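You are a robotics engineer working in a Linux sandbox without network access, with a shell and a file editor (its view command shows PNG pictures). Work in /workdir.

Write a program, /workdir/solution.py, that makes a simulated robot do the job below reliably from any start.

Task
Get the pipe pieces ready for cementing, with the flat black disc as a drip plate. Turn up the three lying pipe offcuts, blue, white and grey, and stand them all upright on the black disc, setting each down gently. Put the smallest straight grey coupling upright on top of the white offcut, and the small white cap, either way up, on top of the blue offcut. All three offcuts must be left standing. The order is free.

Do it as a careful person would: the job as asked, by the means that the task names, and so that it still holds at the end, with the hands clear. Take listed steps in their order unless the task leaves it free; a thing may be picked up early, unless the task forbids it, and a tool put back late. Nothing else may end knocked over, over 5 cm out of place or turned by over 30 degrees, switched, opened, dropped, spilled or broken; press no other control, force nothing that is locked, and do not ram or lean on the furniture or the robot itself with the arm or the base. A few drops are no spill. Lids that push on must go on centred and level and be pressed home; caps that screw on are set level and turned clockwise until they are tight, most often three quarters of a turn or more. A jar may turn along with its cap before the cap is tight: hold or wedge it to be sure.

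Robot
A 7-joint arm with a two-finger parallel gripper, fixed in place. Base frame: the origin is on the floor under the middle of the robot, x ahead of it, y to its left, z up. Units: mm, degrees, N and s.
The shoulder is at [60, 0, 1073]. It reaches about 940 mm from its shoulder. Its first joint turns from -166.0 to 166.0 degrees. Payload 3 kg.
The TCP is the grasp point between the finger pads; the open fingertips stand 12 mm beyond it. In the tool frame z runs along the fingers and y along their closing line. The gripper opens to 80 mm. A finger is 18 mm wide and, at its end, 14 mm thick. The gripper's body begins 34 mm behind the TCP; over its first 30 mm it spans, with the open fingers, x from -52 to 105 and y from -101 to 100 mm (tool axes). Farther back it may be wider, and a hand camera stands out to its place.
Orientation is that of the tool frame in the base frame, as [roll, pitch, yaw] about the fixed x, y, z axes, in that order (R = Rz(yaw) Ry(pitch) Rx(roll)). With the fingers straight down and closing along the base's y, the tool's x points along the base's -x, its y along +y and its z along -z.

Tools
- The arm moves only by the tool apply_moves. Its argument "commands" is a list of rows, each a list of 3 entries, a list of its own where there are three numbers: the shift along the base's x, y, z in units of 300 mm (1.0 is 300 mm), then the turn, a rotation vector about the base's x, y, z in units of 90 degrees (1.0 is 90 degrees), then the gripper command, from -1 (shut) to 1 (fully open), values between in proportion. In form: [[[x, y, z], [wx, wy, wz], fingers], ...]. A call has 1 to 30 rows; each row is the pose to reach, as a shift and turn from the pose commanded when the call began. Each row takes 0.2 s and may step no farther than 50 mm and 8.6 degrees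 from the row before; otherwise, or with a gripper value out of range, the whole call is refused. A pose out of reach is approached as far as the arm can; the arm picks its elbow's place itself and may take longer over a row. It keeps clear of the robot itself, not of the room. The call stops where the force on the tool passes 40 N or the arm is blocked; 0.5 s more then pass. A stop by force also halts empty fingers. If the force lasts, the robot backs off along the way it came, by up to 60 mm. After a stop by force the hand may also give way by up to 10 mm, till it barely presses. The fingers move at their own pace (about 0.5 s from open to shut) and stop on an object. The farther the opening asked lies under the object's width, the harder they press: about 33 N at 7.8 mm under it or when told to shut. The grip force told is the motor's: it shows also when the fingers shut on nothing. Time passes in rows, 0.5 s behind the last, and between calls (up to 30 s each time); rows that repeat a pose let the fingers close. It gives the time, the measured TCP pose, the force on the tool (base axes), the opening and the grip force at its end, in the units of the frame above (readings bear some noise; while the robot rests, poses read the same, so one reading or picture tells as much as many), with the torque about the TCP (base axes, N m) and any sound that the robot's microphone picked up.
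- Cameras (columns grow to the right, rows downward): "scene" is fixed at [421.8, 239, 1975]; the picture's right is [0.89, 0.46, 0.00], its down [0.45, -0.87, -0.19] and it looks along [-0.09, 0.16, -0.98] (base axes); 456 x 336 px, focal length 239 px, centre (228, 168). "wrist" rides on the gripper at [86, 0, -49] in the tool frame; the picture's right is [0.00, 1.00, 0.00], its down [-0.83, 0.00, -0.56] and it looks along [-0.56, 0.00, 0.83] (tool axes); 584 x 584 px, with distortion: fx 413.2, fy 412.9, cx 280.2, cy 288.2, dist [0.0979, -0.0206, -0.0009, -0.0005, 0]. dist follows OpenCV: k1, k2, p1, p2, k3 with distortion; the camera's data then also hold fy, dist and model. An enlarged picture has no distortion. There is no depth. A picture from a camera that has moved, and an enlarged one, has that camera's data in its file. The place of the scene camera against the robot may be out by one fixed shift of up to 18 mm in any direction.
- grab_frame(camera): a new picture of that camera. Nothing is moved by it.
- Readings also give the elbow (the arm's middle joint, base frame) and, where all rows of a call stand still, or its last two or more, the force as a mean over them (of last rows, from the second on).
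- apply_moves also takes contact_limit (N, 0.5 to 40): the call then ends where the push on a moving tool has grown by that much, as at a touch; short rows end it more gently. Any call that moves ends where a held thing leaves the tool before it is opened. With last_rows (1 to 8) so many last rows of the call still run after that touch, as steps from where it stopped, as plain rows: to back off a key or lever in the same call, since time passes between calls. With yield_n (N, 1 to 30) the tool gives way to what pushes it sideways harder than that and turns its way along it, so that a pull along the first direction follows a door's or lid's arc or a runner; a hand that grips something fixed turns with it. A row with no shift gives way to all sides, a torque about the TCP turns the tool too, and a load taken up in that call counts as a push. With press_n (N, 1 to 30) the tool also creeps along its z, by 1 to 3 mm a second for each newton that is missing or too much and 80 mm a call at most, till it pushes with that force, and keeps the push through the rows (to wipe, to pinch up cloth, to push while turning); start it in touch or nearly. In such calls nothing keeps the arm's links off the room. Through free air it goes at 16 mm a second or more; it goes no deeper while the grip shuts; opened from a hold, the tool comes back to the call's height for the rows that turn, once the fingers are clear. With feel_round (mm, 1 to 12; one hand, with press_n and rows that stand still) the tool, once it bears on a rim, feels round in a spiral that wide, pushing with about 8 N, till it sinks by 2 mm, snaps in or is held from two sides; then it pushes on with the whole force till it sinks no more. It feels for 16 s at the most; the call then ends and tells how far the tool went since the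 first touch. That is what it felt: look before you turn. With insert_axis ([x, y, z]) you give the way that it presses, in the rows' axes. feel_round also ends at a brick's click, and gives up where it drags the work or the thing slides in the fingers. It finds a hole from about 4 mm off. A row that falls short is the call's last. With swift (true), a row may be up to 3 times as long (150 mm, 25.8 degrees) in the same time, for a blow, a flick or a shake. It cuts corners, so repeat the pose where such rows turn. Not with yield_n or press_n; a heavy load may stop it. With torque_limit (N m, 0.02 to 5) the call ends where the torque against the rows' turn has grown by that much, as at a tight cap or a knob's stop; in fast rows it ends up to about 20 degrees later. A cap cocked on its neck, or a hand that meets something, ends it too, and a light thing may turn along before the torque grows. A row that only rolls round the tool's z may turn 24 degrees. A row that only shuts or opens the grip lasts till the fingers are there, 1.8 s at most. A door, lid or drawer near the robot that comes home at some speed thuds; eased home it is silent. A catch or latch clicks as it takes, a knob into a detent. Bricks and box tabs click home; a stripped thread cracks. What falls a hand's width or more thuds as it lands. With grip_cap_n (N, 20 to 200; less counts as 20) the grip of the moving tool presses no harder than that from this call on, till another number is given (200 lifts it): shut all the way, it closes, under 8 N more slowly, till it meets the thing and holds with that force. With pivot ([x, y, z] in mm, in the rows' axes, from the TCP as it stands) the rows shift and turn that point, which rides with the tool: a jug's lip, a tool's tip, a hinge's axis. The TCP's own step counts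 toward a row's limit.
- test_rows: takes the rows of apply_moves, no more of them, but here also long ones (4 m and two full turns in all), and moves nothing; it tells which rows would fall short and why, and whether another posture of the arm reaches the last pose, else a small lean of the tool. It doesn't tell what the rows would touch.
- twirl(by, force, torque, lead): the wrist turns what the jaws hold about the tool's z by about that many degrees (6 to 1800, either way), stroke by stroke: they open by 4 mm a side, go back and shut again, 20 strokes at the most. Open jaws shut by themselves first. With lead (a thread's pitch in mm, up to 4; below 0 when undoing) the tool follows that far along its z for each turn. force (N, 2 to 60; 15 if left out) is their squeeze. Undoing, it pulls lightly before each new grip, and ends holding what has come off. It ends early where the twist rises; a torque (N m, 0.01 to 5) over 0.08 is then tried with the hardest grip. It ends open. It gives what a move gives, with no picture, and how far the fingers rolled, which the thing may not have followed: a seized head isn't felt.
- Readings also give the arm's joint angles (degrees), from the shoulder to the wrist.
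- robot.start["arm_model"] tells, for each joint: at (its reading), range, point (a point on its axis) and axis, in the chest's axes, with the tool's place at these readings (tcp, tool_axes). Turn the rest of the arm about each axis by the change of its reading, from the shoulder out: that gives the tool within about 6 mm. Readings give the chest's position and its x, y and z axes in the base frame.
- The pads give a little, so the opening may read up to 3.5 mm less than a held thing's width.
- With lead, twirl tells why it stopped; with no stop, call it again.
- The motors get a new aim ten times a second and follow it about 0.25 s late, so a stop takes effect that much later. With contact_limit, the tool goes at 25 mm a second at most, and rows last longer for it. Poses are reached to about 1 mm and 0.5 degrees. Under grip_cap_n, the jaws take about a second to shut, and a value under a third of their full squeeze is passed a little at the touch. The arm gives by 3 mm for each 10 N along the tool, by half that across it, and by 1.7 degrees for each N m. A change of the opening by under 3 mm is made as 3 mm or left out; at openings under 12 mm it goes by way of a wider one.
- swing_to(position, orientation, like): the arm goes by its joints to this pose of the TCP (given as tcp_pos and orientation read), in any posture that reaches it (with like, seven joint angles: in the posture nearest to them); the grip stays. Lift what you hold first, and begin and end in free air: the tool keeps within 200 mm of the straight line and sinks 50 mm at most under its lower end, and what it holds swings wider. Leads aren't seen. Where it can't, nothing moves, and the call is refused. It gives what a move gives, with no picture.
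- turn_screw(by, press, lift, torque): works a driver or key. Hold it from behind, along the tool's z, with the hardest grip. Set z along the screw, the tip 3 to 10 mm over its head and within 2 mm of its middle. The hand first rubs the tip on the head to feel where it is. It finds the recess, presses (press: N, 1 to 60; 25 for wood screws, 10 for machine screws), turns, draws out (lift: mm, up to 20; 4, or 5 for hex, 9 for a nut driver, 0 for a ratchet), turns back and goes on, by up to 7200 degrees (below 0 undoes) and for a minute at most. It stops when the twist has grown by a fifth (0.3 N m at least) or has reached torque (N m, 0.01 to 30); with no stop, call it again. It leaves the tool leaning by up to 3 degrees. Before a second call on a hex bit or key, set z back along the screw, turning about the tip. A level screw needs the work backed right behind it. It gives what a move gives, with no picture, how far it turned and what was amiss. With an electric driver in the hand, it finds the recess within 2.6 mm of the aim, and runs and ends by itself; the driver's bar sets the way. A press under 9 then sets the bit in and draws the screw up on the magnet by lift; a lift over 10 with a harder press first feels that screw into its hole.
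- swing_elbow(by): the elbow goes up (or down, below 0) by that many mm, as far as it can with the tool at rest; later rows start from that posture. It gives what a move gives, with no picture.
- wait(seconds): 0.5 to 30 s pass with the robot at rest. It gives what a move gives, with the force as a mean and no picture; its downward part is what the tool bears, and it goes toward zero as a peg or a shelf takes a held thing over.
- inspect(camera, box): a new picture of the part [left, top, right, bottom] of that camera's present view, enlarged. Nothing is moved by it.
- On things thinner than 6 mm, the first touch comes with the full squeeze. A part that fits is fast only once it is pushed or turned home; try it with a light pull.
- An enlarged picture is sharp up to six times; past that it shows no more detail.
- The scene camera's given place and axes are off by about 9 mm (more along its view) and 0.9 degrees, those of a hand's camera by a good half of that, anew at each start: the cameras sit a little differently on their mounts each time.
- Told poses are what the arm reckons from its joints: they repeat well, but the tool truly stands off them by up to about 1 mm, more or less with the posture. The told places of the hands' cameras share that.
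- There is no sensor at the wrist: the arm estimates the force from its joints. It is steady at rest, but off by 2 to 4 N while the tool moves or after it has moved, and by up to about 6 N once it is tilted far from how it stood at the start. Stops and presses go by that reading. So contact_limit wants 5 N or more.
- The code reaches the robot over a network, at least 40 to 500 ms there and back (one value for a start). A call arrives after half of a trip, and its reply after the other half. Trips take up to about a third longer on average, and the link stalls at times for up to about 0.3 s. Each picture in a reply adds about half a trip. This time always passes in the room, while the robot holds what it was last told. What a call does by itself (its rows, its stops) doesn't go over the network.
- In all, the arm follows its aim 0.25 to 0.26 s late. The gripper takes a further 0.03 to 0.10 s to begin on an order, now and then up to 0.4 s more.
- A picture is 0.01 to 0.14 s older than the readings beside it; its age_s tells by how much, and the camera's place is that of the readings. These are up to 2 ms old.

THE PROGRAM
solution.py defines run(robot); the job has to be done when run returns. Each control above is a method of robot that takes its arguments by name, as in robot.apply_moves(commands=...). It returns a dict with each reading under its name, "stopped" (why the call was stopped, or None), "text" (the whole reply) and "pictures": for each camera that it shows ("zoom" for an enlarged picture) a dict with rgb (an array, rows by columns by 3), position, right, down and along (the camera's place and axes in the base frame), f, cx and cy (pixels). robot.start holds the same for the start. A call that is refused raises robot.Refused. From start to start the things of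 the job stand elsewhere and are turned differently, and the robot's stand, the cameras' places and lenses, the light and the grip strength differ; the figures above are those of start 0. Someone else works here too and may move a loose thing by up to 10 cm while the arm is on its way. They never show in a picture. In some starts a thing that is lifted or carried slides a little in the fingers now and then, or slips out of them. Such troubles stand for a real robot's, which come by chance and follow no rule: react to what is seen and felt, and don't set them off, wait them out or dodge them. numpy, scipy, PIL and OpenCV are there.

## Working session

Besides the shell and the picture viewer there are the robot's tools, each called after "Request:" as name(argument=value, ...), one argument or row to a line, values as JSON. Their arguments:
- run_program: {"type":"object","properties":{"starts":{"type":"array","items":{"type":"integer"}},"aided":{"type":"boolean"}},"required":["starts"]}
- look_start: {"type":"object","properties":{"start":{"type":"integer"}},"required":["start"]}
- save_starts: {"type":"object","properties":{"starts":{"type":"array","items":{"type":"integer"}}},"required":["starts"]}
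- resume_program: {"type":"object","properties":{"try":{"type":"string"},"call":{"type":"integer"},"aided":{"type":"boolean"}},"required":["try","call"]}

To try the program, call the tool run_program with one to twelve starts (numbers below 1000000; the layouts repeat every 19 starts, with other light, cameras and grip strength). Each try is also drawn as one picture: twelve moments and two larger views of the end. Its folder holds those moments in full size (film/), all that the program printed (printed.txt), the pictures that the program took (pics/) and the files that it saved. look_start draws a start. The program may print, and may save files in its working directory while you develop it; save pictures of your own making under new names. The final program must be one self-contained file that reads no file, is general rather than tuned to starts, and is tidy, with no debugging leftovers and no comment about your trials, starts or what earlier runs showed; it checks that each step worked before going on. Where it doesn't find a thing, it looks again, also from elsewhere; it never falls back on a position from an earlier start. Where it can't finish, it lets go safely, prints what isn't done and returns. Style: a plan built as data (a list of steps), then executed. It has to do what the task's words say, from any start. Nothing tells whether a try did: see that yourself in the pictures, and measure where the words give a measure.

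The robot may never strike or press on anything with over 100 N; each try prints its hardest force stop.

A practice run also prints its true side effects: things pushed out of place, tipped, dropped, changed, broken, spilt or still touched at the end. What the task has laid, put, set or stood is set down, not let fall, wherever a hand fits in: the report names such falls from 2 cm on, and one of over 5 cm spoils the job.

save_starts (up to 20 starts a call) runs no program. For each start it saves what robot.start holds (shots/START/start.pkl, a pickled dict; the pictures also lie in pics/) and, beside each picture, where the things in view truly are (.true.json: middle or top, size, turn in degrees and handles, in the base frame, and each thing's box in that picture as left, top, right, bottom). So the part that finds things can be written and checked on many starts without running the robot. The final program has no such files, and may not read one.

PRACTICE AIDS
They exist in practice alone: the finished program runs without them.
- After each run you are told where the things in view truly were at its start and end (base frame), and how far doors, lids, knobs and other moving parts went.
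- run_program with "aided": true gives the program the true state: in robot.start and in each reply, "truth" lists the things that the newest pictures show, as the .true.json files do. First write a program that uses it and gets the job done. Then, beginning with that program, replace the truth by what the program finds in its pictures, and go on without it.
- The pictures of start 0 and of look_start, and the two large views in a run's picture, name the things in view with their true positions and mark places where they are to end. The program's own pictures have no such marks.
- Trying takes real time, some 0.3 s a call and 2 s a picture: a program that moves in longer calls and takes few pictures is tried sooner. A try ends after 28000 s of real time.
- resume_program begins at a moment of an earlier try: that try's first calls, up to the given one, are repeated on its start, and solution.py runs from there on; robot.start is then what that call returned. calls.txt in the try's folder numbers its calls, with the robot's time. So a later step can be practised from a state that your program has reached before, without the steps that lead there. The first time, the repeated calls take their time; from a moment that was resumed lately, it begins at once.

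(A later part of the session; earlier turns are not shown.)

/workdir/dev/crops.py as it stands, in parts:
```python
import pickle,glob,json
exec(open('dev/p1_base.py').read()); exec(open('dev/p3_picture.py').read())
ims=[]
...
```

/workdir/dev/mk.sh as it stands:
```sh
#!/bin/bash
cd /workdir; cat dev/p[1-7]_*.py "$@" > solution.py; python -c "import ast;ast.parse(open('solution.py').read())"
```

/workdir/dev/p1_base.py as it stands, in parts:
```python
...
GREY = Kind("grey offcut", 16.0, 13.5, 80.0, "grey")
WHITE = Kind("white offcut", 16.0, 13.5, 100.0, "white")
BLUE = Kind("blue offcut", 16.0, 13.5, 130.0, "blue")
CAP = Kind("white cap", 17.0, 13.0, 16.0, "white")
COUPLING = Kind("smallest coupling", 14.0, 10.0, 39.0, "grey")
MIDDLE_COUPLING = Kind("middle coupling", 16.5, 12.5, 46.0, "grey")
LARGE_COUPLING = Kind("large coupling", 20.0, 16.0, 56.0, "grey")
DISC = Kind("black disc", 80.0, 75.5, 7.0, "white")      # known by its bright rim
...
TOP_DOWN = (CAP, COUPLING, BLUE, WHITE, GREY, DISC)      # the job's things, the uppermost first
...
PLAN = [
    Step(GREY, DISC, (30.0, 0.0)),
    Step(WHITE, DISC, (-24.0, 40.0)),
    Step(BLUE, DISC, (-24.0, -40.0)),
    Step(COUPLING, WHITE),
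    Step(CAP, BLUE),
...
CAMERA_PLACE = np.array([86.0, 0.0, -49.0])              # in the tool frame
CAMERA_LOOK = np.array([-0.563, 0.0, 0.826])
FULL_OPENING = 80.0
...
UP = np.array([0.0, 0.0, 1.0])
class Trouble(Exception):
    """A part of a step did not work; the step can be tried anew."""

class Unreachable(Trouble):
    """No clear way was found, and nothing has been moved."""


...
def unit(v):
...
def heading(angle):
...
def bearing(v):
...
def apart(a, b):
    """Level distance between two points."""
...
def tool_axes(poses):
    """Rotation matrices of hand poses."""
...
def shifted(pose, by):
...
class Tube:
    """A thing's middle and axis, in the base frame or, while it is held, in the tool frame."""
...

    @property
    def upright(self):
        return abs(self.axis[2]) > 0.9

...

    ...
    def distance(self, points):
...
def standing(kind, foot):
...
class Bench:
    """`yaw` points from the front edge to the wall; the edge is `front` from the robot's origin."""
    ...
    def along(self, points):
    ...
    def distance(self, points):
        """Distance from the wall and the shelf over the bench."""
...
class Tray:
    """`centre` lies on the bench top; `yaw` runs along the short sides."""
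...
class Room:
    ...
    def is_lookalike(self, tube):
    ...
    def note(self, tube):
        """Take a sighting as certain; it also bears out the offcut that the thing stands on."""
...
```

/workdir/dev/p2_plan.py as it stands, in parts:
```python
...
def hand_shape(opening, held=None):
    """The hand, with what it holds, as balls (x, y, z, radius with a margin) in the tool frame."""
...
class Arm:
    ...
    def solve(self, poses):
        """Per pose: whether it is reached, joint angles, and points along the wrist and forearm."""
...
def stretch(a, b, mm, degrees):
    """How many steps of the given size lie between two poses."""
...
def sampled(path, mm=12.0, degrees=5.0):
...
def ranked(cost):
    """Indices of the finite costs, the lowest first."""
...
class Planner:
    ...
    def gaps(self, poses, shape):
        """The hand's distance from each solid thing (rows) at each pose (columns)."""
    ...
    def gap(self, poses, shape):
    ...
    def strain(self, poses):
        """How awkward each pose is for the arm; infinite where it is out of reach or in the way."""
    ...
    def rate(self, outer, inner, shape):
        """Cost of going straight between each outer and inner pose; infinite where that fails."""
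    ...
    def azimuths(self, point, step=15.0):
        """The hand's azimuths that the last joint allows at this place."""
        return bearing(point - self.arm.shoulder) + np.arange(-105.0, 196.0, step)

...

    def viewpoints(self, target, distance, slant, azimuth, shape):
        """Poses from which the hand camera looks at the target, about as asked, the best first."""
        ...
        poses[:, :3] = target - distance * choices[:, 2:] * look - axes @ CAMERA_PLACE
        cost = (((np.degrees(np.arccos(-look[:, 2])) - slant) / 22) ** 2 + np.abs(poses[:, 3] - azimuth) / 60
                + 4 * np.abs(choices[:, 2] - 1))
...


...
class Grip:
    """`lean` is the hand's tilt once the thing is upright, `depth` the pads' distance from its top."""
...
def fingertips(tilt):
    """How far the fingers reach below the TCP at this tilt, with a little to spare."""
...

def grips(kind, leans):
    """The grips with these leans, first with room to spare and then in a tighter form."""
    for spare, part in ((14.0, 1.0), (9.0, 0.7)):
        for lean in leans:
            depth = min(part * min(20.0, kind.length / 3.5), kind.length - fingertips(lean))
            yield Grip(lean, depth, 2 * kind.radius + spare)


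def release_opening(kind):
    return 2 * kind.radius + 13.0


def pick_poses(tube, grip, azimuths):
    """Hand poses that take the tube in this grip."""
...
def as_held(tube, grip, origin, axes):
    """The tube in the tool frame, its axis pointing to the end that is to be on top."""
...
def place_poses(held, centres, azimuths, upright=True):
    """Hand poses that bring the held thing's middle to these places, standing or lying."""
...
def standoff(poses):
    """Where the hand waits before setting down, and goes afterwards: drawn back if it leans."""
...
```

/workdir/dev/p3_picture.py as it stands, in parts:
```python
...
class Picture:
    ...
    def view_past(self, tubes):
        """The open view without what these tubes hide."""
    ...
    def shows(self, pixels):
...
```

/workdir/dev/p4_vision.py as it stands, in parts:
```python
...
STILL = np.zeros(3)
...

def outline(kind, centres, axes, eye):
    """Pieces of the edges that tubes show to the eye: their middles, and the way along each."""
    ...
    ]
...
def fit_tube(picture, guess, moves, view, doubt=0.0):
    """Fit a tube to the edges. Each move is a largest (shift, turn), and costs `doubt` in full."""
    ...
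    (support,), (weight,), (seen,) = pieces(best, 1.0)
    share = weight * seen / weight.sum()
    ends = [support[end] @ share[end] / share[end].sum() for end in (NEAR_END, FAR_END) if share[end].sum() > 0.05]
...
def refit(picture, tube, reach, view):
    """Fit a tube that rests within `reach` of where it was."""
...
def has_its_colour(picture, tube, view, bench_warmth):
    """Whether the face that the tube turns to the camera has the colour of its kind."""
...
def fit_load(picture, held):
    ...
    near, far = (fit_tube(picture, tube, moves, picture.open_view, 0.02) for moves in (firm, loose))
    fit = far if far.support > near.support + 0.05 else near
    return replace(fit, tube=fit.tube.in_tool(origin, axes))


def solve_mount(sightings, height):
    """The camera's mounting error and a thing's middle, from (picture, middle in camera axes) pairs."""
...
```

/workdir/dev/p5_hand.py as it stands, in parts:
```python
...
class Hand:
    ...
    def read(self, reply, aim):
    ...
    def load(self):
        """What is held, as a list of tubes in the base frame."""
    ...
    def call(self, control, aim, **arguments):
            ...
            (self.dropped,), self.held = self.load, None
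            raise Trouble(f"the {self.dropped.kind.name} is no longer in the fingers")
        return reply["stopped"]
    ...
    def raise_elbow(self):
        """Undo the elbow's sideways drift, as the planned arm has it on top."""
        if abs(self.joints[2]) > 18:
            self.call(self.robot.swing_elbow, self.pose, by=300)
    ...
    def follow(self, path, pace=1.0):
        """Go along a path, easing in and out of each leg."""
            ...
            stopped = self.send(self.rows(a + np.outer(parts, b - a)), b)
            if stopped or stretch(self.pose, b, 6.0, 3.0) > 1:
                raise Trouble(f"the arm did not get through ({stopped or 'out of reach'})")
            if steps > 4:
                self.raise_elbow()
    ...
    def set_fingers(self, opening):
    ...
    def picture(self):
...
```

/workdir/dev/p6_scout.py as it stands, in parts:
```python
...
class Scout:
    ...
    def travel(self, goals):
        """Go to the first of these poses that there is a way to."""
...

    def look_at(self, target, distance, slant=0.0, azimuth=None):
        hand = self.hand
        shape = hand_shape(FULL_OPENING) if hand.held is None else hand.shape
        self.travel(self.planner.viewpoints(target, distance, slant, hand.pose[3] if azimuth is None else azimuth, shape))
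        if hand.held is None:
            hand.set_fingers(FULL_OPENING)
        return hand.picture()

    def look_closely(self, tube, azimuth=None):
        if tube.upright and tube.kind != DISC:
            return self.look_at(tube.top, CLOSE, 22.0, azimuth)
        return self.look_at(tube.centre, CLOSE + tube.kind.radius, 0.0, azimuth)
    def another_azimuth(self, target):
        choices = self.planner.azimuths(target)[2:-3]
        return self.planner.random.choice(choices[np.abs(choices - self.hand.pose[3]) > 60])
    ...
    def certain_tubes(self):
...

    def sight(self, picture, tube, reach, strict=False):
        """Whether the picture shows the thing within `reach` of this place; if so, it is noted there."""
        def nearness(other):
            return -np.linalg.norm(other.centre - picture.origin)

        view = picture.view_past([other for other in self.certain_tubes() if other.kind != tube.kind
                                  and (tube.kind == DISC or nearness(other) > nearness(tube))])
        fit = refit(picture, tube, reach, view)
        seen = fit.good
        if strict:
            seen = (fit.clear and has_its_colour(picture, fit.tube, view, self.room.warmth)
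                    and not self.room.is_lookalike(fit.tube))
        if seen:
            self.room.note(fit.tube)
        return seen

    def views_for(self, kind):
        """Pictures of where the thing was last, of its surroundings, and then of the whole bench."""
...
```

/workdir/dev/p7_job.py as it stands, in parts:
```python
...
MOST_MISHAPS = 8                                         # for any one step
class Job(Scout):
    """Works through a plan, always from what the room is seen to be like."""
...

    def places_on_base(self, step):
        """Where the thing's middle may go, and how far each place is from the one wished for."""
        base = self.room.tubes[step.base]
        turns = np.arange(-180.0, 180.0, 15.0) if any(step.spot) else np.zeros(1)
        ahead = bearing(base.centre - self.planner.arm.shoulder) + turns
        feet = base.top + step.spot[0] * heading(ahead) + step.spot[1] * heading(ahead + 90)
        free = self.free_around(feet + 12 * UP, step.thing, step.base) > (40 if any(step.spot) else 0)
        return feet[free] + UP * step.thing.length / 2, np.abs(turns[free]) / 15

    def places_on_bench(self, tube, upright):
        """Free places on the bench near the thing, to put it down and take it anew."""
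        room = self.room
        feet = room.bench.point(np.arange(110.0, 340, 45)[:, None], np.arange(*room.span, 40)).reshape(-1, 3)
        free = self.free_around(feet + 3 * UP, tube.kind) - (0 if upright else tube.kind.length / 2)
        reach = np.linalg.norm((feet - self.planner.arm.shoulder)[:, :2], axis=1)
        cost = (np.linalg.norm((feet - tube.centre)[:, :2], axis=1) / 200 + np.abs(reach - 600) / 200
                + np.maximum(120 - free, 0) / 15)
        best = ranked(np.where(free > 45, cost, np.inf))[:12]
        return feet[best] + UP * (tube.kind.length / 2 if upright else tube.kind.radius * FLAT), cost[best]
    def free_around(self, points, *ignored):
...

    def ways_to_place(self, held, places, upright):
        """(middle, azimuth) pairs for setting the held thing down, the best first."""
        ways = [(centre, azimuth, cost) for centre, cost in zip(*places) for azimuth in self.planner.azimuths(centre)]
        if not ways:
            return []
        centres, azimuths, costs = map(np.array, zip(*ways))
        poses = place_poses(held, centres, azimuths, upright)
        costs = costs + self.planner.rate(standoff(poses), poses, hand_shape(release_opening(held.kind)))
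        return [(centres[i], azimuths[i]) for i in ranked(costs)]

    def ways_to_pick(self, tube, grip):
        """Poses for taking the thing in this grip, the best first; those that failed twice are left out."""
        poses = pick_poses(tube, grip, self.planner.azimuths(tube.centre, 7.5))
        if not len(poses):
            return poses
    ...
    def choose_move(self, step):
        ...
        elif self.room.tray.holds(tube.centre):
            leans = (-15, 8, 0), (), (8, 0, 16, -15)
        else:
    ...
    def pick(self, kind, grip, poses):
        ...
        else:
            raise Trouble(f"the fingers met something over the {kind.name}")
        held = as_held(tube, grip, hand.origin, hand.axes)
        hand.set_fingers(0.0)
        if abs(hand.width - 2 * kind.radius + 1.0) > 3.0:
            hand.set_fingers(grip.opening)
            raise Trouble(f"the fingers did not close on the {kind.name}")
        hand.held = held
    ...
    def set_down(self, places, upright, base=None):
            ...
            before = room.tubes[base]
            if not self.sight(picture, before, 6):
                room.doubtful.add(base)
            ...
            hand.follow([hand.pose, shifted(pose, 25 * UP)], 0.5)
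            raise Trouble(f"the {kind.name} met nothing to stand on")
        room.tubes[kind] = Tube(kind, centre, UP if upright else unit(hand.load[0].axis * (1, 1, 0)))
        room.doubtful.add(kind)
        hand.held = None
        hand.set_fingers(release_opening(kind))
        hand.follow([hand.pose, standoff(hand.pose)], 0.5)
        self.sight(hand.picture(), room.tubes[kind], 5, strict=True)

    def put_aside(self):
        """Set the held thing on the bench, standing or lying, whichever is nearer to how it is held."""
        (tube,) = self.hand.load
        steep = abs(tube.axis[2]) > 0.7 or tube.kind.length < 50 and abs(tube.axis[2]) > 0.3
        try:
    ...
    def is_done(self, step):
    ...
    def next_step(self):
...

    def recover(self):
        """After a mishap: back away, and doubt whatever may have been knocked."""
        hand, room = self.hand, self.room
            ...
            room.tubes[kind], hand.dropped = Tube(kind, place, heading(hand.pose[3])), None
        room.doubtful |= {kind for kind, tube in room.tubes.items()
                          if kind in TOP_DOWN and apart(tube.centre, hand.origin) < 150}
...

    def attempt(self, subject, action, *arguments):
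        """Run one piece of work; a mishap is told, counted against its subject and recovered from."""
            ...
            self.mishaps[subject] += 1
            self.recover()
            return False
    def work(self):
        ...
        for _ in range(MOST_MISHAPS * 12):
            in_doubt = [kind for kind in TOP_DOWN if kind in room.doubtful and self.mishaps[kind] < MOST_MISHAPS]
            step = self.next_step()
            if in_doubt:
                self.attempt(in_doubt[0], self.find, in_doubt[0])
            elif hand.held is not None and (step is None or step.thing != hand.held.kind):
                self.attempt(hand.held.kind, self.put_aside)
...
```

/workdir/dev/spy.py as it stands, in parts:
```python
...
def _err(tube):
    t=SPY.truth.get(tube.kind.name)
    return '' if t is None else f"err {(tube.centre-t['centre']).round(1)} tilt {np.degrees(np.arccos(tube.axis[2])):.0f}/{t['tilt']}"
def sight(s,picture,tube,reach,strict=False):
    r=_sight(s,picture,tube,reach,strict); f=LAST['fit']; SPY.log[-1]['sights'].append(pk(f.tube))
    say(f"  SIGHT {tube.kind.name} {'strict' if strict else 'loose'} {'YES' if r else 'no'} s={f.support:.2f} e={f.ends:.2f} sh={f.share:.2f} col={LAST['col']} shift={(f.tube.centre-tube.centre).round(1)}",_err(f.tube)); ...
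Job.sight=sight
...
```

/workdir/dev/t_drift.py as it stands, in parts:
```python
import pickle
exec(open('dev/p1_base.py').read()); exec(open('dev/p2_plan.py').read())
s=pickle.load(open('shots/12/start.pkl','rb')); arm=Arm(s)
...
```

```bash
cd /workdir
cat > dev/ed.py <<'E'
def sub(path, old, new, count=1):
    path='/workdir/dev/'+path
    s=open(path).read()
    assert s.count(old)>=1, (path, old)
    open(path,'w').write(s.replace(old,new,count))
def between(path, a, b, new):
    path='/workdir/dev/'+path
    s=open(path).read(); i=s.index(a); j=s.index(b,i) if b else len(s)
    open(path,'w').write(s[:i]+new+s[j:])
E
python - <<'E'
exec(open('/workdir/dev/ed.py').read())
sub('p1_base.py','''class Unreachable(Trouble):''','''class Knock(Trouble):
    """Something was met or has fallen, so things near the hand may have been disturbed."""


class Unreachable(Trouble):''')
between('p4_vision.py','''    @property
    def good(self):''','def outline(','''    def shows(self, share):
        """Whether so much of the outline is in view; of a wide ring, less will do."""
        return self.share * max(1.0, self.tube.kind.radius / 36) > share

    @property
    def good(self):
        """Enough for a thing that was expected here."""
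        return self.support > 0.42 and self.shows(0.35) and (self.tube.upright or self.ends > 0.33)

    @property
    def clear(self):
        """Enough for a thing that might be anywhere."""
        return self.good and self.support > 0.53 and self.shows(0.6)


''')
sub('p4_vision.py','''    share = weight * seen / weight.sum()''','''    share = weight * seen / (weight.sum() + 1e-9)''')
sub('p4_vision.py','''    fit = far if far.support > near.support + 0.05 else near
''','''    fit = far if far.support > near.support + 0.05 else near
    if fit.ends < 0.3:
        anywhere = fit_tube(picture, tube, [(0.6 * tube.kind.length * tube.axis, STILL), *loose[1:]], picture.open_view, 0.02)
        fit = anywhere if anywhere.ends > 0.45 and anywhere.support > fit.support + 0.03 else fit
''')
between('p2_plan.py','    def viewpoints(','        cost = (((np.degrees','''    def viewpoints(self, target, distance, slant, azimuth, shape, sides=(0.0,)):
        """Poses from which the hand camera sees the target about as asked, the best first.

        `sides` tells how far to the left or right of the picture's middle the target may show.
        """
        choices = np.array(list(itertools.product(self.azimuths(target), (-62, -48, -34, -22, -10, 2, 14),
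                                                  (0.8, 1.0, 1.25), sides)))
        poses = np.c_[np.zeros((len(choices), 3)), choices[:, :2]]
        axes = tool_axes(poses)
        look = unit(axes @ CAMERA_LOOK + choices[:, 3:] * axes[..., 1])
        poses[:, :3] = target - distance * choices[:, 2:3] * look - axes @ CAMERA_PLACE
''')
between('p2_plan.py','def grips(','def release_opening','''def grips(kind, leans):
    """The grips with these leans, first with room to spare and then in ever tighter forms."""
    for spare, part in ((14.0, 1.0), (9.0, 0.7), (8.0, 0.1)):
        for lean in leans:
            depth = min(part * min(20.0, kind.length / 3.5), kind.length - fingertips(lean))
            yield Grip(lean, depth, 2 * kind.radius + spare)


''')
sub('p5_hand.py','raise Trouble(f"the {self.dropped','raise Knock(f"the {self.dropped')
sub('p5_hand.py','''            if stopped or stretch(self.pose, b, 6.0, 3.0) > 1:
                raise Trouble(f"the arm did not get through ({stopped or 'out of reach'})")
''','''            if stopped:
                raise Knock(f"the arm was stopped ({stopped})")
            if stretch(self.pose, b, 6.0, 3.0) > 1:
                raise Trouble("the arm fell short of a pose")
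''')
sub('p5_hand.py','abs(self.joints[2]) > 18','abs(self.joints[2]) > 30')
between('p6_scout.py','    def look_at(','    def look_closely','''    def look_at(self, target, distance, slant=0.0, azimuth=None):
        """A picture of the target, past whatever is held."""
        hand = self.hand
        shape, sides = (hand_shape(FULL_OPENING), (0.0,)) if hand.held is None else (hand.shape, (-0.38, 0.38))
        azimuth = hand.pose[3] if azimuth is None else azimuth
        self.travel(self.planner.viewpoints(target, distance, slant, azimuth, shape, sides))
        if hand.held is None:
            hand.set_fingers(FULL_OPENING)
        return hand.picture()

''')
between('p6_scout.py','    def sight(','    def views_for','''    def sight(self, picture, tube, reach, strict=False):
        """Whether the thing is within `reach` of this place, where it is then noted; None if out of view."""
        def nearness(other):
            return -np.linalg.norm(other.centre - picture.origin)

        view = picture.view_past([other for other in self.certain_tubes() if other.kind != tube.kind
                                  and (tube.kind == DISC or nearness(other) > nearness(tube))])
        fit = refit(picture, tube, reach, view)
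        if not fit.shows(0.35):
            return None
        seen = fit.clear and not self.room.is_lookalike(fit.tube) if strict else fit.good
        if seen and has_its_colour(picture, fit.tube, view, self.room.warmth):
            self.room.note(fit.tube)
            return True
        return False

''')
between('p7_job.py','    def places_on_base(','    def places_on_bench','''    def places_on_base(self, step):
        """Where the thing's middle may go, and a cost for each place; the cheapest first."""
        base, rise = self.room.tubes[step.base], UP * step.thing.length / 2
        if step.base != DISC:
            return (base.top + rise)[None], np.zeros(1)
        ahead = bearing(base.centre - self.planner.arm.shoulder)
        wished = {other.thing: base.top + other.spot[0] * heading(ahead) + other.spot[1] * heading(ahead + 90)
                  for other in self.plan if other.base == DISC and not self.is_done(other)}
        feet = np.vstack([wished.pop(step.thing)] + [base.top + out * heading(ahead + np.arange(0.0, 360, 600 / out))
                                                     for out in (15, 30, 48)])
        free = self.free_around(feet + 12 * UP, step.thing, DISC)
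        cost = np.linalg.norm(feet - feet[0], axis=1) / 12 + np.maximum(48 - free, 0) / 2
        for spot in wished.values():
            cost += np.maximum(64 - np.linalg.norm(feet - spot, axis=1), 0) / 4
        best = ranked(np.where(free > 30, cost, np.inf))
        return feet[best] + rise, cost[best]

''')
between('p7_job.py','    def ways_to_place(','    def ways_to_pick','''    def ways_to_place(self, held, places, upright):
        """(middle, azimuth) pairs for setting the held thing down, the best first."""
        places = list(zip(*places))
        for first in range(0, len(places), 8):
            centres, azimuths, costs = map(np.array, zip(*[
                (centre, azimuth, cost) for centre, cost in places[first:first + 8]
                for azimuth in self.planner.azimuths(centre)]))
            poses = place_poses(held, centres, azimuths, upright)
            costs = costs + self.planner.rate(standoff(poses), poses, hand_shape(release_opening(held.kind)))
            if np.isfinite(costs).any():
                return [(centres[i], azimuths[i]) for i in ranked(costs)]
        return []

''')
sub('p7_job.py','''leans = (-15, 8, 0), (), (8, 0, 16, -15)''','''leans = (-15, 8, 0), (-30, -38), (8, 0, 16, -15, -25, 25, -35, 35, -45)''')
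sub('p7_job.py','''            raise Trouble(f"the fingers met something over the {kind.name}")
        held = as_held(tube, grip, hand.origin, hand.axes)
''','''            raise Knock(f"the fingers met something over the {kind.name}")
        if self.sight(hand.picture(), tube, 3) is False:
            raise Trouble(f"the {kind.name} is not between the fingers")
        held = as_held(tube, grip, hand.origin, hand.axes)
''')
sub('p7_job.py','''            raise Trouble(f"the fingers did not close on''','''            raise Knock(f"the fingers did not close on''')
sub('p7_job.py','''            if not self.sight(picture, before, 6):''','''            if self.sight(picture, before, 8) is False:''')
sub('p7_job.py','''            raise Trouble(f"the {kind.name} met nothing''','''            raise Knock(f"the {kind.name} met nothing''')
sub('p7_job.py','''    def recover(self):
        """After a mishap: back away, and doubt whatever may have been knocked."""''','''    def recover(self, trouble):
        """After a mishap: back away, and doubt whatever may have been knocked."""''')
between('p7_job.py','''        room.doubtful |= {kind for kind, tube in room.tubes.items()''','    def attempt(','''            room.doubtful.add(kind)
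        if isinstance(trouble, Knock):
            room.doubtful |= {kind for kind, tube in room.tubes.items()
                              if kind in TOP_DOWN and apart(tube.centre, hand.origin) < 150}
        if self.planner.gap(hand.pose[None], hand.shape)[0] < 20:
            ways_out = [[hand.pose, away] for away in (shifted(hand.pose, 50 * UP), standoff(hand.pose))]
            with suppress(Trouble):
                hand.follow(max(ways_out, key=lambda path: self.planner.gap(sampled(path)[1:], hand.shape).min()), 0.5)

''')
sub('p7_job.py','self.recover()','self.recover(trouble)')
sub('p7_job.py','''            in_doubt = [kind for kind in TOP_DOWN if kind in room.doubtful and self.mishaps[kind] < MOST_MISHAPS]
            step = self.next_step()
''','''            step = self.next_step()
            in_doubt = [kind for kind in TOP_DOWN if kind in room.doubtful and self.mishaps[kind] < MOST_MISHAPS
                        and (step is None or kind != step.thing)]
''')
sub('spy.py',"""{'YES' if r else 'no'}""","""{'YES' if r else 'no' if r is False else 'unseen'}""")
sub('spy.py',"""np.arccos(tube.axis[2])""","""np.arccos(np.clip(tube.axis[2],-1,1))""")
E
dev/mk.sh dev/spy.py
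cat > dev/t_tray.py <<'E'
import pickle,glob,time,sys
for f in sorted(glob.glob('/workdir/dev/p[1-7]_*.py')): exec(open(f).read())
NAMES={(32,100):WHITE,(32,80):GREY,(32,130):BLUE,(34,16):CAP,(28,39):COUPLING,(33,46):MIDDLE_COUPLING,(40,56):LARGE_COUPLING,(150,6):DISC}
import json
class R: pass
def make(n):
    r=R(); r.start=pickle.load(open(f'shots/{n}/start.pkl','rb')); job=Job(r,PLAN); room=job.room
    T={}
    for f in glob.glob(f'shots/{n}/pics/*.true.json'):
        d=json.load(open(f)); d=d if isinstance(d,list) else d.get('things',d)
        for t in d:
            if t['name']=='parts tray': T['tray']=t
            k='size' in t and NAMES.get((int(t['size'][0]),int(t['size'][2])))
            if k: T[k]=t
    return job,T
if __name__=='__main__':
    job,T=make(int(sys.argv[1])); room=job.room
    tr=T['tray']; yaw=(tr['yaw']-3+180)%360; yaw=yaw-360*(yaw>180)
    room.bench=Bench(yaw,np.array(tr['centre'])@heading(yaw)-240+6,doubt=10); room.tray=Tray(np.r_[tr['centre'][:2],860.],yaw+3)
    def loc(u,v,z): return room.tray.centre+u*heading(yaw+3)+v*heading(yaw+93)+z*UP
    room.tubes={MIDDLE_COUPLING:standing(MIDDLE_COUPLING,loc(-91,125,4)),LARGE_COUPLING:standing(LARGE_COUPLING,loc(-26,60,4))}
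    for v in range(175,20,-15):
        row=''
        for u in range(-125,70,15):
            t=standing(COUPLING,loc(u,v,4))
            if np.hypot(u+32,v-133)>105: row+='     '; continue
            if min(o.distance(t.centre) for k,o in room.tubes.items() if k!=COUPLING)<22: row+='    #'; continue
            room.tubes[COUPLING]=t; ok='    -'
            for g in grips(COUPLING,(8,0,16,-15,-25,25,-35,35,-45)):
                if len(job.ways_to_pick(t,g)): ok=f'{g.lean:4d}'+('  ,.'[int(g.opening<42)+2*int(g.opening<37)] if g.opening!=37 else ','); break
            row+=ok
        print(f'{v:4d}',row,flush=True)
E
time python dev/t_tray.py 3
```

```text
Traceback (most recent call last):
  File "/workdir/dev/t_tray.py", line 18, in <module>
    tr=T['tray']; yaw=(tr['yaw']-3+180)%360; yaw=yaw-360*(yaw>180)
       ~^^^^^^^^
KeyError: 'tray'

real	0m2.360s
user	0m1.898s
sys	0m0.249s
```

```bash
cd /workdir; ls shots/3 shots/3/*; head -c 1200 $(ls shots/3/*.true.json shots/3/*/*.true.json 2>/dev/null| head -1); cat dev/t_bench.py
```

```text
shots/3/start.pkl

shots/3:
pics
start.pkl

shots/3/pics:
000_scene.json
000_scene.png
000_scene.true.json
000_wrist.json
000_wrist.png
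000_wrist.true.json
{"time_s": 0.0, "things": [{"name": "pipe offcut", "centre": [438.0, 283.0, 875.0], "size": [32.0, 30.0, 100.0], "yaw": -45.0, "tilt": 90, "foot_top_z": [860.0, 890.0], "box": [214, 163, 241, 172]}, {"name": "reactor disc", "centre": [893.0, 218.0, 863.0], "size": [150.0, 143.0, 6.0], "yaw": -66.0, "tilt": 0, "foot_top_z": [860.0, 866.0], "box": [140, 75, 177, 108]}, {"name": "pipe coupling", "centre": [163.0, 659.0, 884.0], "size": [28.0, 27.0, 39.0], "yaw": -136.0, "tilt": 0, "foot_top_z": [864.0, 903.0], "box": [207, 297, 217, 308]}, {"name": "pipe offcut", "centre": [566.0, 170.0, 875.0], "size": [32.0, 30.0, 80.0], "yaw": -45.0, "tilt": 90, "foot_top_z": [860.0, 890.0], "box": [212, 123, 233, 132]}, {"name": "pipe offcut", "centre": [668.0, 32.0, 875.0], "size": [32.0, 30.0, 130.0], "yaw": -45.0, "tilt": 90, "foot_top_z": [860.0, 890.0], "box": [211, 87, 243, 96]}, {"name": "end cap", "centre": [480.0, 207.0, 868.0], "size": [34.0, 34.0, 16.0], "yaw": -140.0, "tilt": 0, "foot_top_z": [860.0, 876.0], "box": [228, 143, 237, 153]}]}import pickle,time,numpy as np,glob,json,os
exec(''.join(open(f).read() for f in sorted(glob.glob('dev/p[1-3]_*.py'))))
for s in sorted(map(int,os.listdir('shots'))):
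    d=pickle.load(open(f'shots/{s}/start.pkl','rb'))
    T=json.load(open(f'shots/{s}/pics/000_scene.true.json'))['things']; w=T[0]; yaw=w['yaw']+90; front=heading(np.array(yaw))@w['centre']-130
    t=time.time(); P=[Picture(d['pictures']['scene']),Picture(d['pictures']['wrist'])]
    b=find_bench(P); b2=find_bench(P,b)
    print(s,round(b.yaw-yaw,1),round(b.front-front),'|',round(b2.yaw-yaw,1),round(b2.front-front))
```

```bash
cd /workdir; python - <<'E'
exec(open('/workdir/dev/ed.py').read())
between('t_tray.py','def make(n):',"    room.tubes={MIDDLE",'''def make(n):
    """A job with the true room of a saved start."""
    r=R(); r.start=pickle.load(open(f'shots/{n}/start.pkl','rb')); job=Job(r,PLAN); room=job.room
    T={}
    for t in json.load(open(f'shots/{n}/pics/000_scene.true.json'))['things']:
        k='size' in t and NAMES.get((int(t['size'][0]),int(t['size'][2])))
        if k: T[k]=t
    yaw=T[WHITE]['yaw']+90; w=np.r_[T[WHITE]['centre'][:2],860.]
    room.bench=Bench(yaw,w@heading(yaw)-130+6,doubt=10); room.tray=Tray(w+110*heading(yaw)+330*heading(yaw+90),yaw+3)
    def loc(u,v,z): return room.tray.centre+u*heading(yaw+3)+v*heading(yaw+93)+z*UP
    room.tubes={MIDDLE_COUPLING:standing(MIDDLE_COUPLING,loc(-91,125,4)),LARGE_COUPLING:standing(LARGE_COUPLING,loc(-26,60,4)),COUPLING:standing(COUPLING,loc(-32,133,4))}
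    for k in (WHITE,GREY,BLUE): room.tubes[k]=Tube(k,np.array(T[k]['centre']),heading(yaw))
    for k in (CAP,DISC): room.tubes[k]=standing(k,np.r_[T[k]['centre'][:2],860.])
    places=room.bench.along(np.array([room.tray.centre]+[t.centre for t in room.tubes.values()])); room.span=places.min(),places.max()
    return job,loc
if __name__=='__main__':
    job,loc=make(int(sys.argv[1])); room=job.room
''')
E
time python dev/t_tray.py 3
```

```text
 175     -    -    -    -    -    -    -    -    -    -    -    -    -
 160     -    -    #    #    -    - -35. -35  -35   25   25   25     -
 145     -    #    #    #    #    -   8,  25   16   16    8   25     -
 130     #    #    #    #    #    -  16    8    8    8    8   25     -
 115     #    #    #    #    #  16    8    8    8    8    8    8     -
 100     -    #    #    #    #   8     #    #   8    8    8    8  -15 
  85  -15     -    -   8    8     #    #    #    #   8    8    8    8 
  70         0.  16,   8     #    #    #    #    #    #   8    8      
  55              8    8     #    #    #    #    #    #   8           
  40                   8    0     #    #    #    #    #               
  25                                                                  
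real	0m20.134s
user	0m19.796s
sys	0m0.104s
```

```bash
cd /workdir; cat > /tmp/t.py <<'E'
__name__='x'
exec(open('/workdir/dev/t_tray.py').read())
np.set_printoptions(precision=1,suppress=True,linewidth=200)
job,loc=make(3); room=job.room; print(job.planner.arm.range.tolist())
t=standing(COUPLING,loc(36,171,4)); room.tubes[COUPLING]=t
for g in list(grips(COUPLING,(25,30,35,40,-35,-45))):
    az=room.tray.yaw+90+np.array([-10,-5,0,5,10.]) -(180 if g.lean<0 else 0)
    P=pick_poses(t,g,az); G=job.planner.gaps(P,hand_shape(g.opening))
    print(g.lean,round(g.depth),G.min(0),G.argmin(0),job.planner.strain(P),job.planner.arm.solve(P)[1][2])
print([k.name for k in room.tubes])
E
python /tmp/t.py
```

```text
[[-164.0, 164.0], [-99.0, 99.0], [-164.0, 164.0], [6.0, 174.0], [-164.0, 164.0], [-33.0, 179.0], [-209.0, 119.0]]
25 11 [-9.2 -8.1 -6.7 -8.1 -9.2] [2 2 2 2 2] [0.1 0.1 0.1 0.1 0.1] [ 71.7  41.6   7.4  88.4  26.3  40.8 -80. ]
30 11 [-7.2 -2.4 -1.  -4.5 -9.2] [4 2 2 2 2] [0.2 0.2 0.2 0.2 0.2] [ 69.6  41.4   9.3  89.8  32.9  39.2 -86.2]
35 11 [-7.2  3.1  2.  -5.1 -9.8] [4 4 2 2 2] [0.3 0.3 0.3 0.2 0.2] [ 67.6  41.4  11.2  90.8  39.8  38.3 -92.7]
40 11 [-7.2 -5.8 -5.8 -6.2 -9.7] [4 2 2 2 2] [0.4 0.4 0.4 0.3 0.3] [ 65.6  41.7  12.9  91.5  46.8  38.2 -99.3]
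-35 11 [ 3.4  5.5  4.  -3.1 -9.3] [2 5 2 2 2] [0.4 0.3 0.3 0.2 0.2] [67.6 41.4 11.2 90.8 39.8 38.3 87.3]
-45 11 [  2.5   3.    4.   -4.7 -10. ] [3 3 2 2 2] [inf 0.5 0.5 0.4 0.4] [63.7 42.1 14.5 91.8 53.6 38.9 74.1]
25 8 [-9.2 -8.1 -6.7 -8.1 -9.2] [2 2 2 2 2] [0.1 0.1 0.1 0.1 0.1] [ 71.7  41.3   7.3  88.5  26.3  41.1 -79.8]
30 8 [-7.2 -2.4 -1.  -4.  -9.2] [4 2 2 2 2] [0.2 0.2 0.2 0.2 0.2] [ 69.7  41.1   9.2  89.9  32.9  39.4 -86. ]
35 8 [-7.2  3.   2.  -5.1 -9.8] [4 5 2 2 2] [0.3 0.3 0.3 0.2 0.2] [ 67.7  41.1  11.1  90.9  39.8  38.5 -92.5]
40 8 [-7.2 -2.5 -2.5 -6.2 -9.7] [4 2 2 2 2] [0.4 0.4 0.4 0.3 0.3] [ 65.7  41.3  12.8  91.5  46.8  38.4 -99.1]
-35 8 [ 3.   3.   3.  -3.1 -9.3] [5 5 5 2 2] [0.4 0.3 0.3 0.2 0.2] [67.7 41.1 11.1 90.9 39.8 38.5 87.5]
-45 8 [  3.    3.    3.   -4.7 -10. ] [5 5 5 2 2] [inf 0.5 0.5 0.4 0.4] [63.8 41.7 14.3 91.9 53.6 39.1 74.3]
25 1 [-8.4 -8.1 -6.7 -8.1 -8.4] [2 2 2 2 2] [0.1 0.1 0.1 0.1 0.1] [ 71.8  40.7   7.2  88.5  26.2  41.7 -79.6]
30 1 [-7.2 -2.4 -1.  -4.  -7.1] [4 2 2 2 2] [0.2 0.2 0.2 0.2 0.2] [ 69.8  40.4   9.   89.9  32.8  40.  -85.7]
35 1 [-7.2  2.5  2.  -4.5 -9.8] [4 5 2 2 2] [0.3 0.3 0.3 0.2 0.2] [ 67.8  40.4  10.8  91.   39.7  39.1 -92.1]
40 1 [-7.2  2.5  2.  -5.6 -9.7] [4 5 2 2 2] [0.4 0.4 0.3 0.3 0.3] [ 65.9  40.6  12.5  91.7  46.7  38.9 -98.7]
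-35 1 [ 2.5  2.5  2.5 -2.5 -8.2] [5 5 5 2 2] [0.4 0.3 0.3 0.2 0.2] [67.9 40.4 10.8 91.  39.7 39.1 87.9]
-45 1 [  2.5   2.5   2.5  -4.7 -10. ] [5 5 5 2 2] [inf 0.5 0.5 0.4 0.4] [64.1 41.  13.9 92.1 53.6 39.6 74.8]
['middle coupling', 'large coupling', 'smallest coupling', 'white offcut', 'grey offcut', 'blue offcut', 'white cap', 'black disc']
```

```bash
cd /workdir; python - <<'E'
exec(open('/workdir/dev/ed.py').read())
sub('p2_plan.py','''        """The hand's azimuths that the last joint allows at this place."""
        return bearing(point - self.arm.shoulder) + np.arange(-105.0, 196.0, step)''','''        """The hand's azimuths that the last joint may allow at this place."""
        return bearing(point - self.arm.shoulder) + np.arange(-135.0, 225.0, step)''')
sub('p6_scout.py','azimuths(target)[2:-3]','azimuths(target)[4:-4]')
E
dev/mk.sh dev/spy.py
```

```text
(no output)
```

Request:
run_program(
  starts=[3,2,12,0,4,5],
  aided=true,
)

```text
start 3: the program ran to its end; ended at 482 s after 308 calls; force stops 0; side effects: none; picture: runs/012_start3/film.png
truly, at the start (base frame, mm): pipe offcut middle [438.0, 283.0, 875.0], turned -45.0 degrees; reactor disc middle [893.0, 218.0, 863.0], turned -66.0 degrees; pipe coupling middle [163.0, 659.0, 884.0], turned -136.0 degrees; pipe offcut middle [566.0, 170.0, 875.0], turned -45.0 degrees; pipe offcut middle [668.0, 32.0, 875.0], turned -45.0 degrees; end cap middle [480.0, 207.0, 868.0], turned -140.0 degrees
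truly, at the end (base frame, mm): pipe offcut middle [861.0, 249.0, 917.0], turned -73.0 degrees; reactor disc middle [893.0, 218.0, 863.0], turned -66.0 degrees; pipe coupling middle [863.0, 247.0, 987.0], turned -62.0 degrees; pipe offcut middle [922.0, 224.0, 907.0], turned -75.0 degrees; pipe offcut middle [882.0, 176.0, 932.0], turned -78.0 degrees; end cap middle [882.0, 178.0, 1005.0], turned 11.0 degrees; thread tape middle [845.0, 392.0, 1212.0], turned -19.0 degrees; small parts bin middle [845.0, 392.0, 1230.0], turned -135.0 degrees; flare nut middle [767.0, 470.0, 1214.0], turned 101.0 degrees; small parts bin middle [767.0, 470.0, 1230.0], turned -135.0 degrees; cable gland middle [689.0, 548.0, 1219.0], turned 168.0 degrees; small parts bin middle [689.0, 548.0, 1230.0], turned -135.0 degrees
Trying again: the grey offcut is not under the hand.
Trying again: the fingers did not close on the smallest coupling.
Trying again: the fingers did not close on the smallest coupling.
robot time 481.8 pictures 62

start 2: the program ran to its end; ended at 820 s after 471 calls; force stops 0; side effects: coupling tipped; picture: runs/012_start2/film.png
truly, at the start (base frame, mm): pipe offcut middle [510.0, -110.0, 875.0], turned -90.0 degrees; reactor disc middle [844.0, -178.0, 863.0], turned -145.0 degrees; pipe coupling middle [581.0, 351.0, 884.0], turned 179.0 degrees; pipe offcut middle [520.0, -280.0, 875.0], turned -90.0 degrees; pipe offcut middle [495.0, -450.0, 875.0], turned -90.0 degrees; end cap middle [436.0, -166.0, 868.0], turned -4.0 degrees; small parts bin middle [875.0, -210.0, 1230.0], turned -180.0 degrees; flare nut middle [875.0, -210.0, 1214.0], turned 56.0 degrees
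truly, at the end (base frame, mm): pipe offcut middle [831.0, -136.0, 917.0], turned -100.0 degrees; reactor disc middle [844.0, -178.0, 863.0], turned -145.0 degrees; pipe coupling middle [832.0, -138.0, 987.0], turned -84.0 degrees; pipe offcut middle [873.0, -182.0, 907.0], turned 77.0 degrees; pipe offcut middle [813.0, -210.0, 932.0], turned 146.0 degrees; end cap middle [771.0, -200.0, 876.0], turned -91.0 degrees; cable gland middle [875.0, -100.0, 1219.0], turned 123.0 degrees; small parts bin middle [875.0, -100.0, 1230.0], turned -180.0 degrees; flare nut middle [875.0, -210.0, 1214.0], turned 56.0 degrees; small parts bin middle [875.0, -210.0, 1230.0], turned -180.0 degrees; thread tape middle [875.0, -320.0, 1212.0], turned -64.0 degrees; small parts bin middle [875.0, -320.0, 1230.0], turned -180.0 degrees; thread tape middle [875.0, 120.0, 1182.0], turned 124.0 degrees; small parts bin middle [875.0, 120.0, 1200.0], turned -180.0 degrees; pipe elbow middle [686.0, 145.0, 883.0], turned -167.0 degrees; flare nut middle [875.0, 230.0, 1184.0], turned 160.0 degrees
Trying again: the grey offcut is no longer in the fingers.
Trying again: the blue offcut is no longer in the fingers.
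Trying again: the fingers did not close on the smallest coupling.
Trying again: the fingers did not close on the smallest coupling.
Trying again: the smallest coupling is no longer in the fingers.
Trying again: the white cap is no longer in the fingers.
Trying again: the white cap is no longer in the fingers.
Trying again: found no way to take the white cap.
Trying again: found no way to take the white cap.
Trying again: found no way to take the white cap.
Trying again: found no way to take the white cap.
Trying again: found no way to take the white cap.
Trying again: found no way to take the white cap.
Not done: the white cap is not seen standing on the blue offcut.
robot time 819.0 pictures 89

start 12: the program ran to its end; ended at 480 s after 347 calls; force stops 0; side effects: none; picture: runs/012_start12/film.png
truly, at the start (base frame, mm): pipe offcut middle [510.0, -110.0, 875.0], turned -90.0 degrees; reactor disc middle [684.0, -300.0, 863.0], turned 41.0 degrees; pipe coupling middle [581.0, 351.0, 884.0], turned 179.0 degrees; pipe offcut middle [520.0, -280.0, 875.0], turned -90.0 degrees; pipe offcut middle [495.0, -450.0, 875.0], turned -90.0 degrees; end cap middle [425.0, 19.0, 868.0], turned 79.0 degrees; pipe coupling middle [523.0, 340.0, 887.0], turned -166.0 degrees; pipe coupling middle [591.0, 279.0, 892.0], turned -176.0 degrees; parts tray middle [620.0, 220.0, 915.0], turned -177.0 degrees; pipe elbow middle [674.0, 344.0, 877.0], turned -171.0 degrees; pipe elbow middle [688.0, 238.0, 880.0], turned 177.0 degrees; pipe elbow middle [686.0, 145.0, 883.0], turned -167.0 degrees; small parts bin middle [875.0, 230.0, 1200.0], turned -180.0 degrees; small parts bin middle [875.0, 120.0, 1200.0], turned -180.0 degrees; thread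 tape middle [875.0, 120.0, 1182.0], turned 124.0 degrees
truly, at the end (base frame, mm): pipe offcut middle [681.0, -253.0, 917.0], turned 172.0 degrees; reactor disc middle [684.0, -300.0, 863.0], turned 41.0 degrees; pipe coupling middle [682.0, -255.0, 987.0], turned 68.0 degrees; pipe offcut middle [710.0, -312.0, 907.0], turned -10.0 degrees; pipe offcut middle [646.0, -325.0, 932.0], turned -119.0 degrees; end cap middle [647.0, -324.0, 1005.0], turned -27.0 degrees; thread tape middle [875.0, -320.0, 1212.0], turned -64.0 degrees; small parts bin middle [875.0, -320.0, 1230.0], turned -180.0 degrees; flare nut middle [875.0, -210.0, 1214.0], turned 56.0 degrees; small parts bin middle [875.0, -210.0, 1230.0], turned -180.0 degrees; cable gland middle [875.0, -100.0, 1219.0], turned 123.0 degrees; small parts bin middle [875.0, -100.0, 1230.0], turned -180.0 degrees
Trying again: the arm fell short of a pose.
Trying again: the white offcut is no longer in the fingers.
Trying again: the white offcut is no longer in the fingers.
Trying again: the smallest coupling is not between the fingers.
Trying again: the smallest coupling is not between the fingers.
Trying again: the smallest coupling is not between the fingers.
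robot time 479.7 pictures 67

start 0: the program ran to its end; ended at 456 s after 290 calls; force stops 0; side effects: none; picture: runs/012_start0/film.png
truly, at the start (base frame, mm): pipe offcut middle [474.0, 318.0, 875.0], turned -45.0 degrees; reactor disc middle [699.0, 397.0, 863.0], turned 31.0 degrees; pipe coupling middle [198.0, 694.0, 884.0], turned -136.0 degrees; pipe offcut middle [601.0, 205.0, 875.0], turned -45.0 degrees; pipe offcut middle [704.0, 67.0, 875.0], turned -45.0 degrees; end cap middle [650.0, 91.0, 868.0], turned 6.0 degrees
truly, at the end (base frame, mm): pipe offcut middle [660.0, 418.0, 917.0], turned 17.0 degrees; reactor disc middle [699.0, 397.0, 863.0], turned 31.0 degrees; pipe coupling middle [662.0, 417.0, 987.0], turned 142.0 degrees; pipe offcut middle [727.0, 413.0, 907.0], turned -58.0 degrees; pipe offcut middle [703.0, 352.0, 932.0], turned 29.0 degrees; end cap middle [702.0, 353.0, 1005.0], turned -166.0 degrees; flare nut middle [802.0, 506.0, 1214.0], turned 101.0 degrees; small parts bin middle [802.0, 506.0, 1230.0], turned -135.0 degrees; thread tape middle [880.0, 428.0, 1212.0], turned -19.0 degrees; small parts bin middle [880.0, 428.0, 1230.0], turned -135.0 degrees; cable gland middle [725.0, 584.0, 1219.0], turned 168.0 degrees; small parts bin middle [725.0, 584.0, 1230.0], turned -135.0 degrees; thread tape middle [569.0, 739.0, 1182.0], turned 169.0 degrees; small parts bin middle [569.0, 739.0, 1200.0], turned -135.0 degrees
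Trying again: the white offcut is no longer in the fingers.
Trying again: the blue offcut is not between the fingers.
Trying again: the blue offcut is not between the fingers.
robot time 455.5 pictures 58

start 4: the program ran to its end; ended at 529 s after 336 calls; force stops 0; side effects: none; picture: runs/012_start4/film.png
truly, at the start (base frame, mm): pipe offcut middle [403.0, 318.0, 875.0], turned -45.0 degrees; reactor disc middle [677.0, 484.0, 863.0], turned -59.0 degrees; pipe coupling middle [127.0, 694.0, 884.0], turned -136.0 degrees; pipe offcut middle [530.0, 205.0, 875.0], turned -45.0 degrees; pipe offcut middle [633.0, 67.0, 875.0], turned -45.0 degrees; end cap middle [598.0, 112.0, 868.0], turned 135.0 degrees
truly, at the end (base frame, mm): pipe offcut middle [636.0, 500.0, 917.0], turned -49.0 degrees; reactor disc middle [677.0, 484.0, 863.0], turned -59.0 degrees; pipe coupling middle [637.0, 499.0, 987.0], turned -43.0 degrees; pipe offcut middle [700.0, 500.0, 907.0], turned -52.0 degrees; pipe offcut middle [684.0, 438.0, 932.0], turned -56.0 degrees; end cap middle [683.0, 440.0, 1005.0], turned -37.0 degrees; flare nut middle [732.0, 506.0, 1214.0], turned 101.0 degrees; small parts bin middle [732.0, 506.0, 1230.0], turned -135.0 degrees; cable gland middle [654.0, 583.0, 1219.0], turned 168.0 degrees; small parts bin middle [654.0, 583.0, 1230.0], turned -135.0 degrees; thread tape middle [810.0, 428.0, 1212.0], turned -19.0 degrees; small parts bin middle [810.0, 428.0, 1230.0], turned -135.0 degrees; thread tape middle [499.0, 739.0, 1182.0], turned 169.0 degrees; small parts bin middle [499.0, 739.0, 1200.0], turned -135.0 degrees
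Trying again: the fingers met something over the smallest coupling.
Trying again: the fingers met something over the smallest coupling.
Trying again: the smallest coupling is not between the fingers.
Trying again: the fingers met something over the smallest coupling.
robot time 528.1 pictures 65

start 5: the program ran to its end; ended at 507 s after 386 calls; force stops 0; side effects: none; picture: runs/012_start5/film.png
truly, at the start (base frame, mm): pipe offcut middle [438.0, 283.0, 875.0], turned -45.0 degrees; reactor disc middle [767.0, 320.0, 863.0], turned 17.0 degrees; pipe coupling middle [163.0, 659.0, 884.0], turned -136.0 degrees; pipe offcut middle [566.0, 170.0, 875.0], turned -45.0 degrees; pipe offcut middle [668.0, 32.0, 875.0], turned -45.0 degrees; end cap middle [608.0, 100.0, 868.0], turned 81.0 degrees; small parts bin middle [689.0, 548.0, 1230.0], turned -135.0 degrees; cable gland middle [689.0, 548.0, 1219.0], turned 168.0 degrees; small parts bin middle [534.0, 704.0, 1200.0], turned -135.0 degrees; parts tray middle [283.0, 594.0, 915.0], turned -132.0 degrees; pipe elbow middle [382.0, 588.0, 883.0], turned -122.0 degrees
truly, at the end (base frame, mm): pipe offcut middle [731.0, 345.0, 917.0], turned -64.0 degrees; reactor disc middle [767.0, 320.0, 863.0], turned 17.0 degrees; pipe coupling middle [181.0, 581.0, 884.0], turned -144.0 degrees; pipe offcut middle [795.0, 333.0, 907.0], turned -65.0 degrees; pipe offcut middle [762.0, 277.0, 932.0], turned -68.0 degrees; end cap middle [761.0, 279.0, 1005.0], turned -103.0 degrees; thread tape middle [845.0, 392.0, 1212.0], turned -19.0 degrees; small parts bin middle [845.0, 392.0, 1230.0], turned -135.0 degrees; flare nut middle [767.0, 470.0, 1214.0], turned 101.0 degrees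; small parts bin middle [767.0, 470.0, 1230.0], turned -135.0 degrees; cable gland middle [689.0, 548.0, 1219.0], turned 168.0 degrees; small parts bin middle [689.0, 548.0, 1230.0], turned -135.0 degrees
Trying again: the blue offcut is not between the fingers.
Trying again: the blue offcut is not between the fingers.
Trying again: the blue offcut is not between the fingers.
Trying again: the smallest coupling is not between the fingers.
Trying again: the smallest coupling is not between the fingers.
Trying again: the smallest coupling is not between the fingers.
Trying again: the blue offcut is not between the fingers.
Trying again: the smallest coupling is not between the fingers.
Trying again: the smallest coupling is not between the fingers.
Trying again: the smallest coupling is not between the fingers.
Trying again: the smallest coupling is not between the fingers.
Trying again: the smallest coupling is not between the fingers.
Not done: the smallest coupling is not seen standing on the white offcut.
robot time 507.3 pictures 77
```

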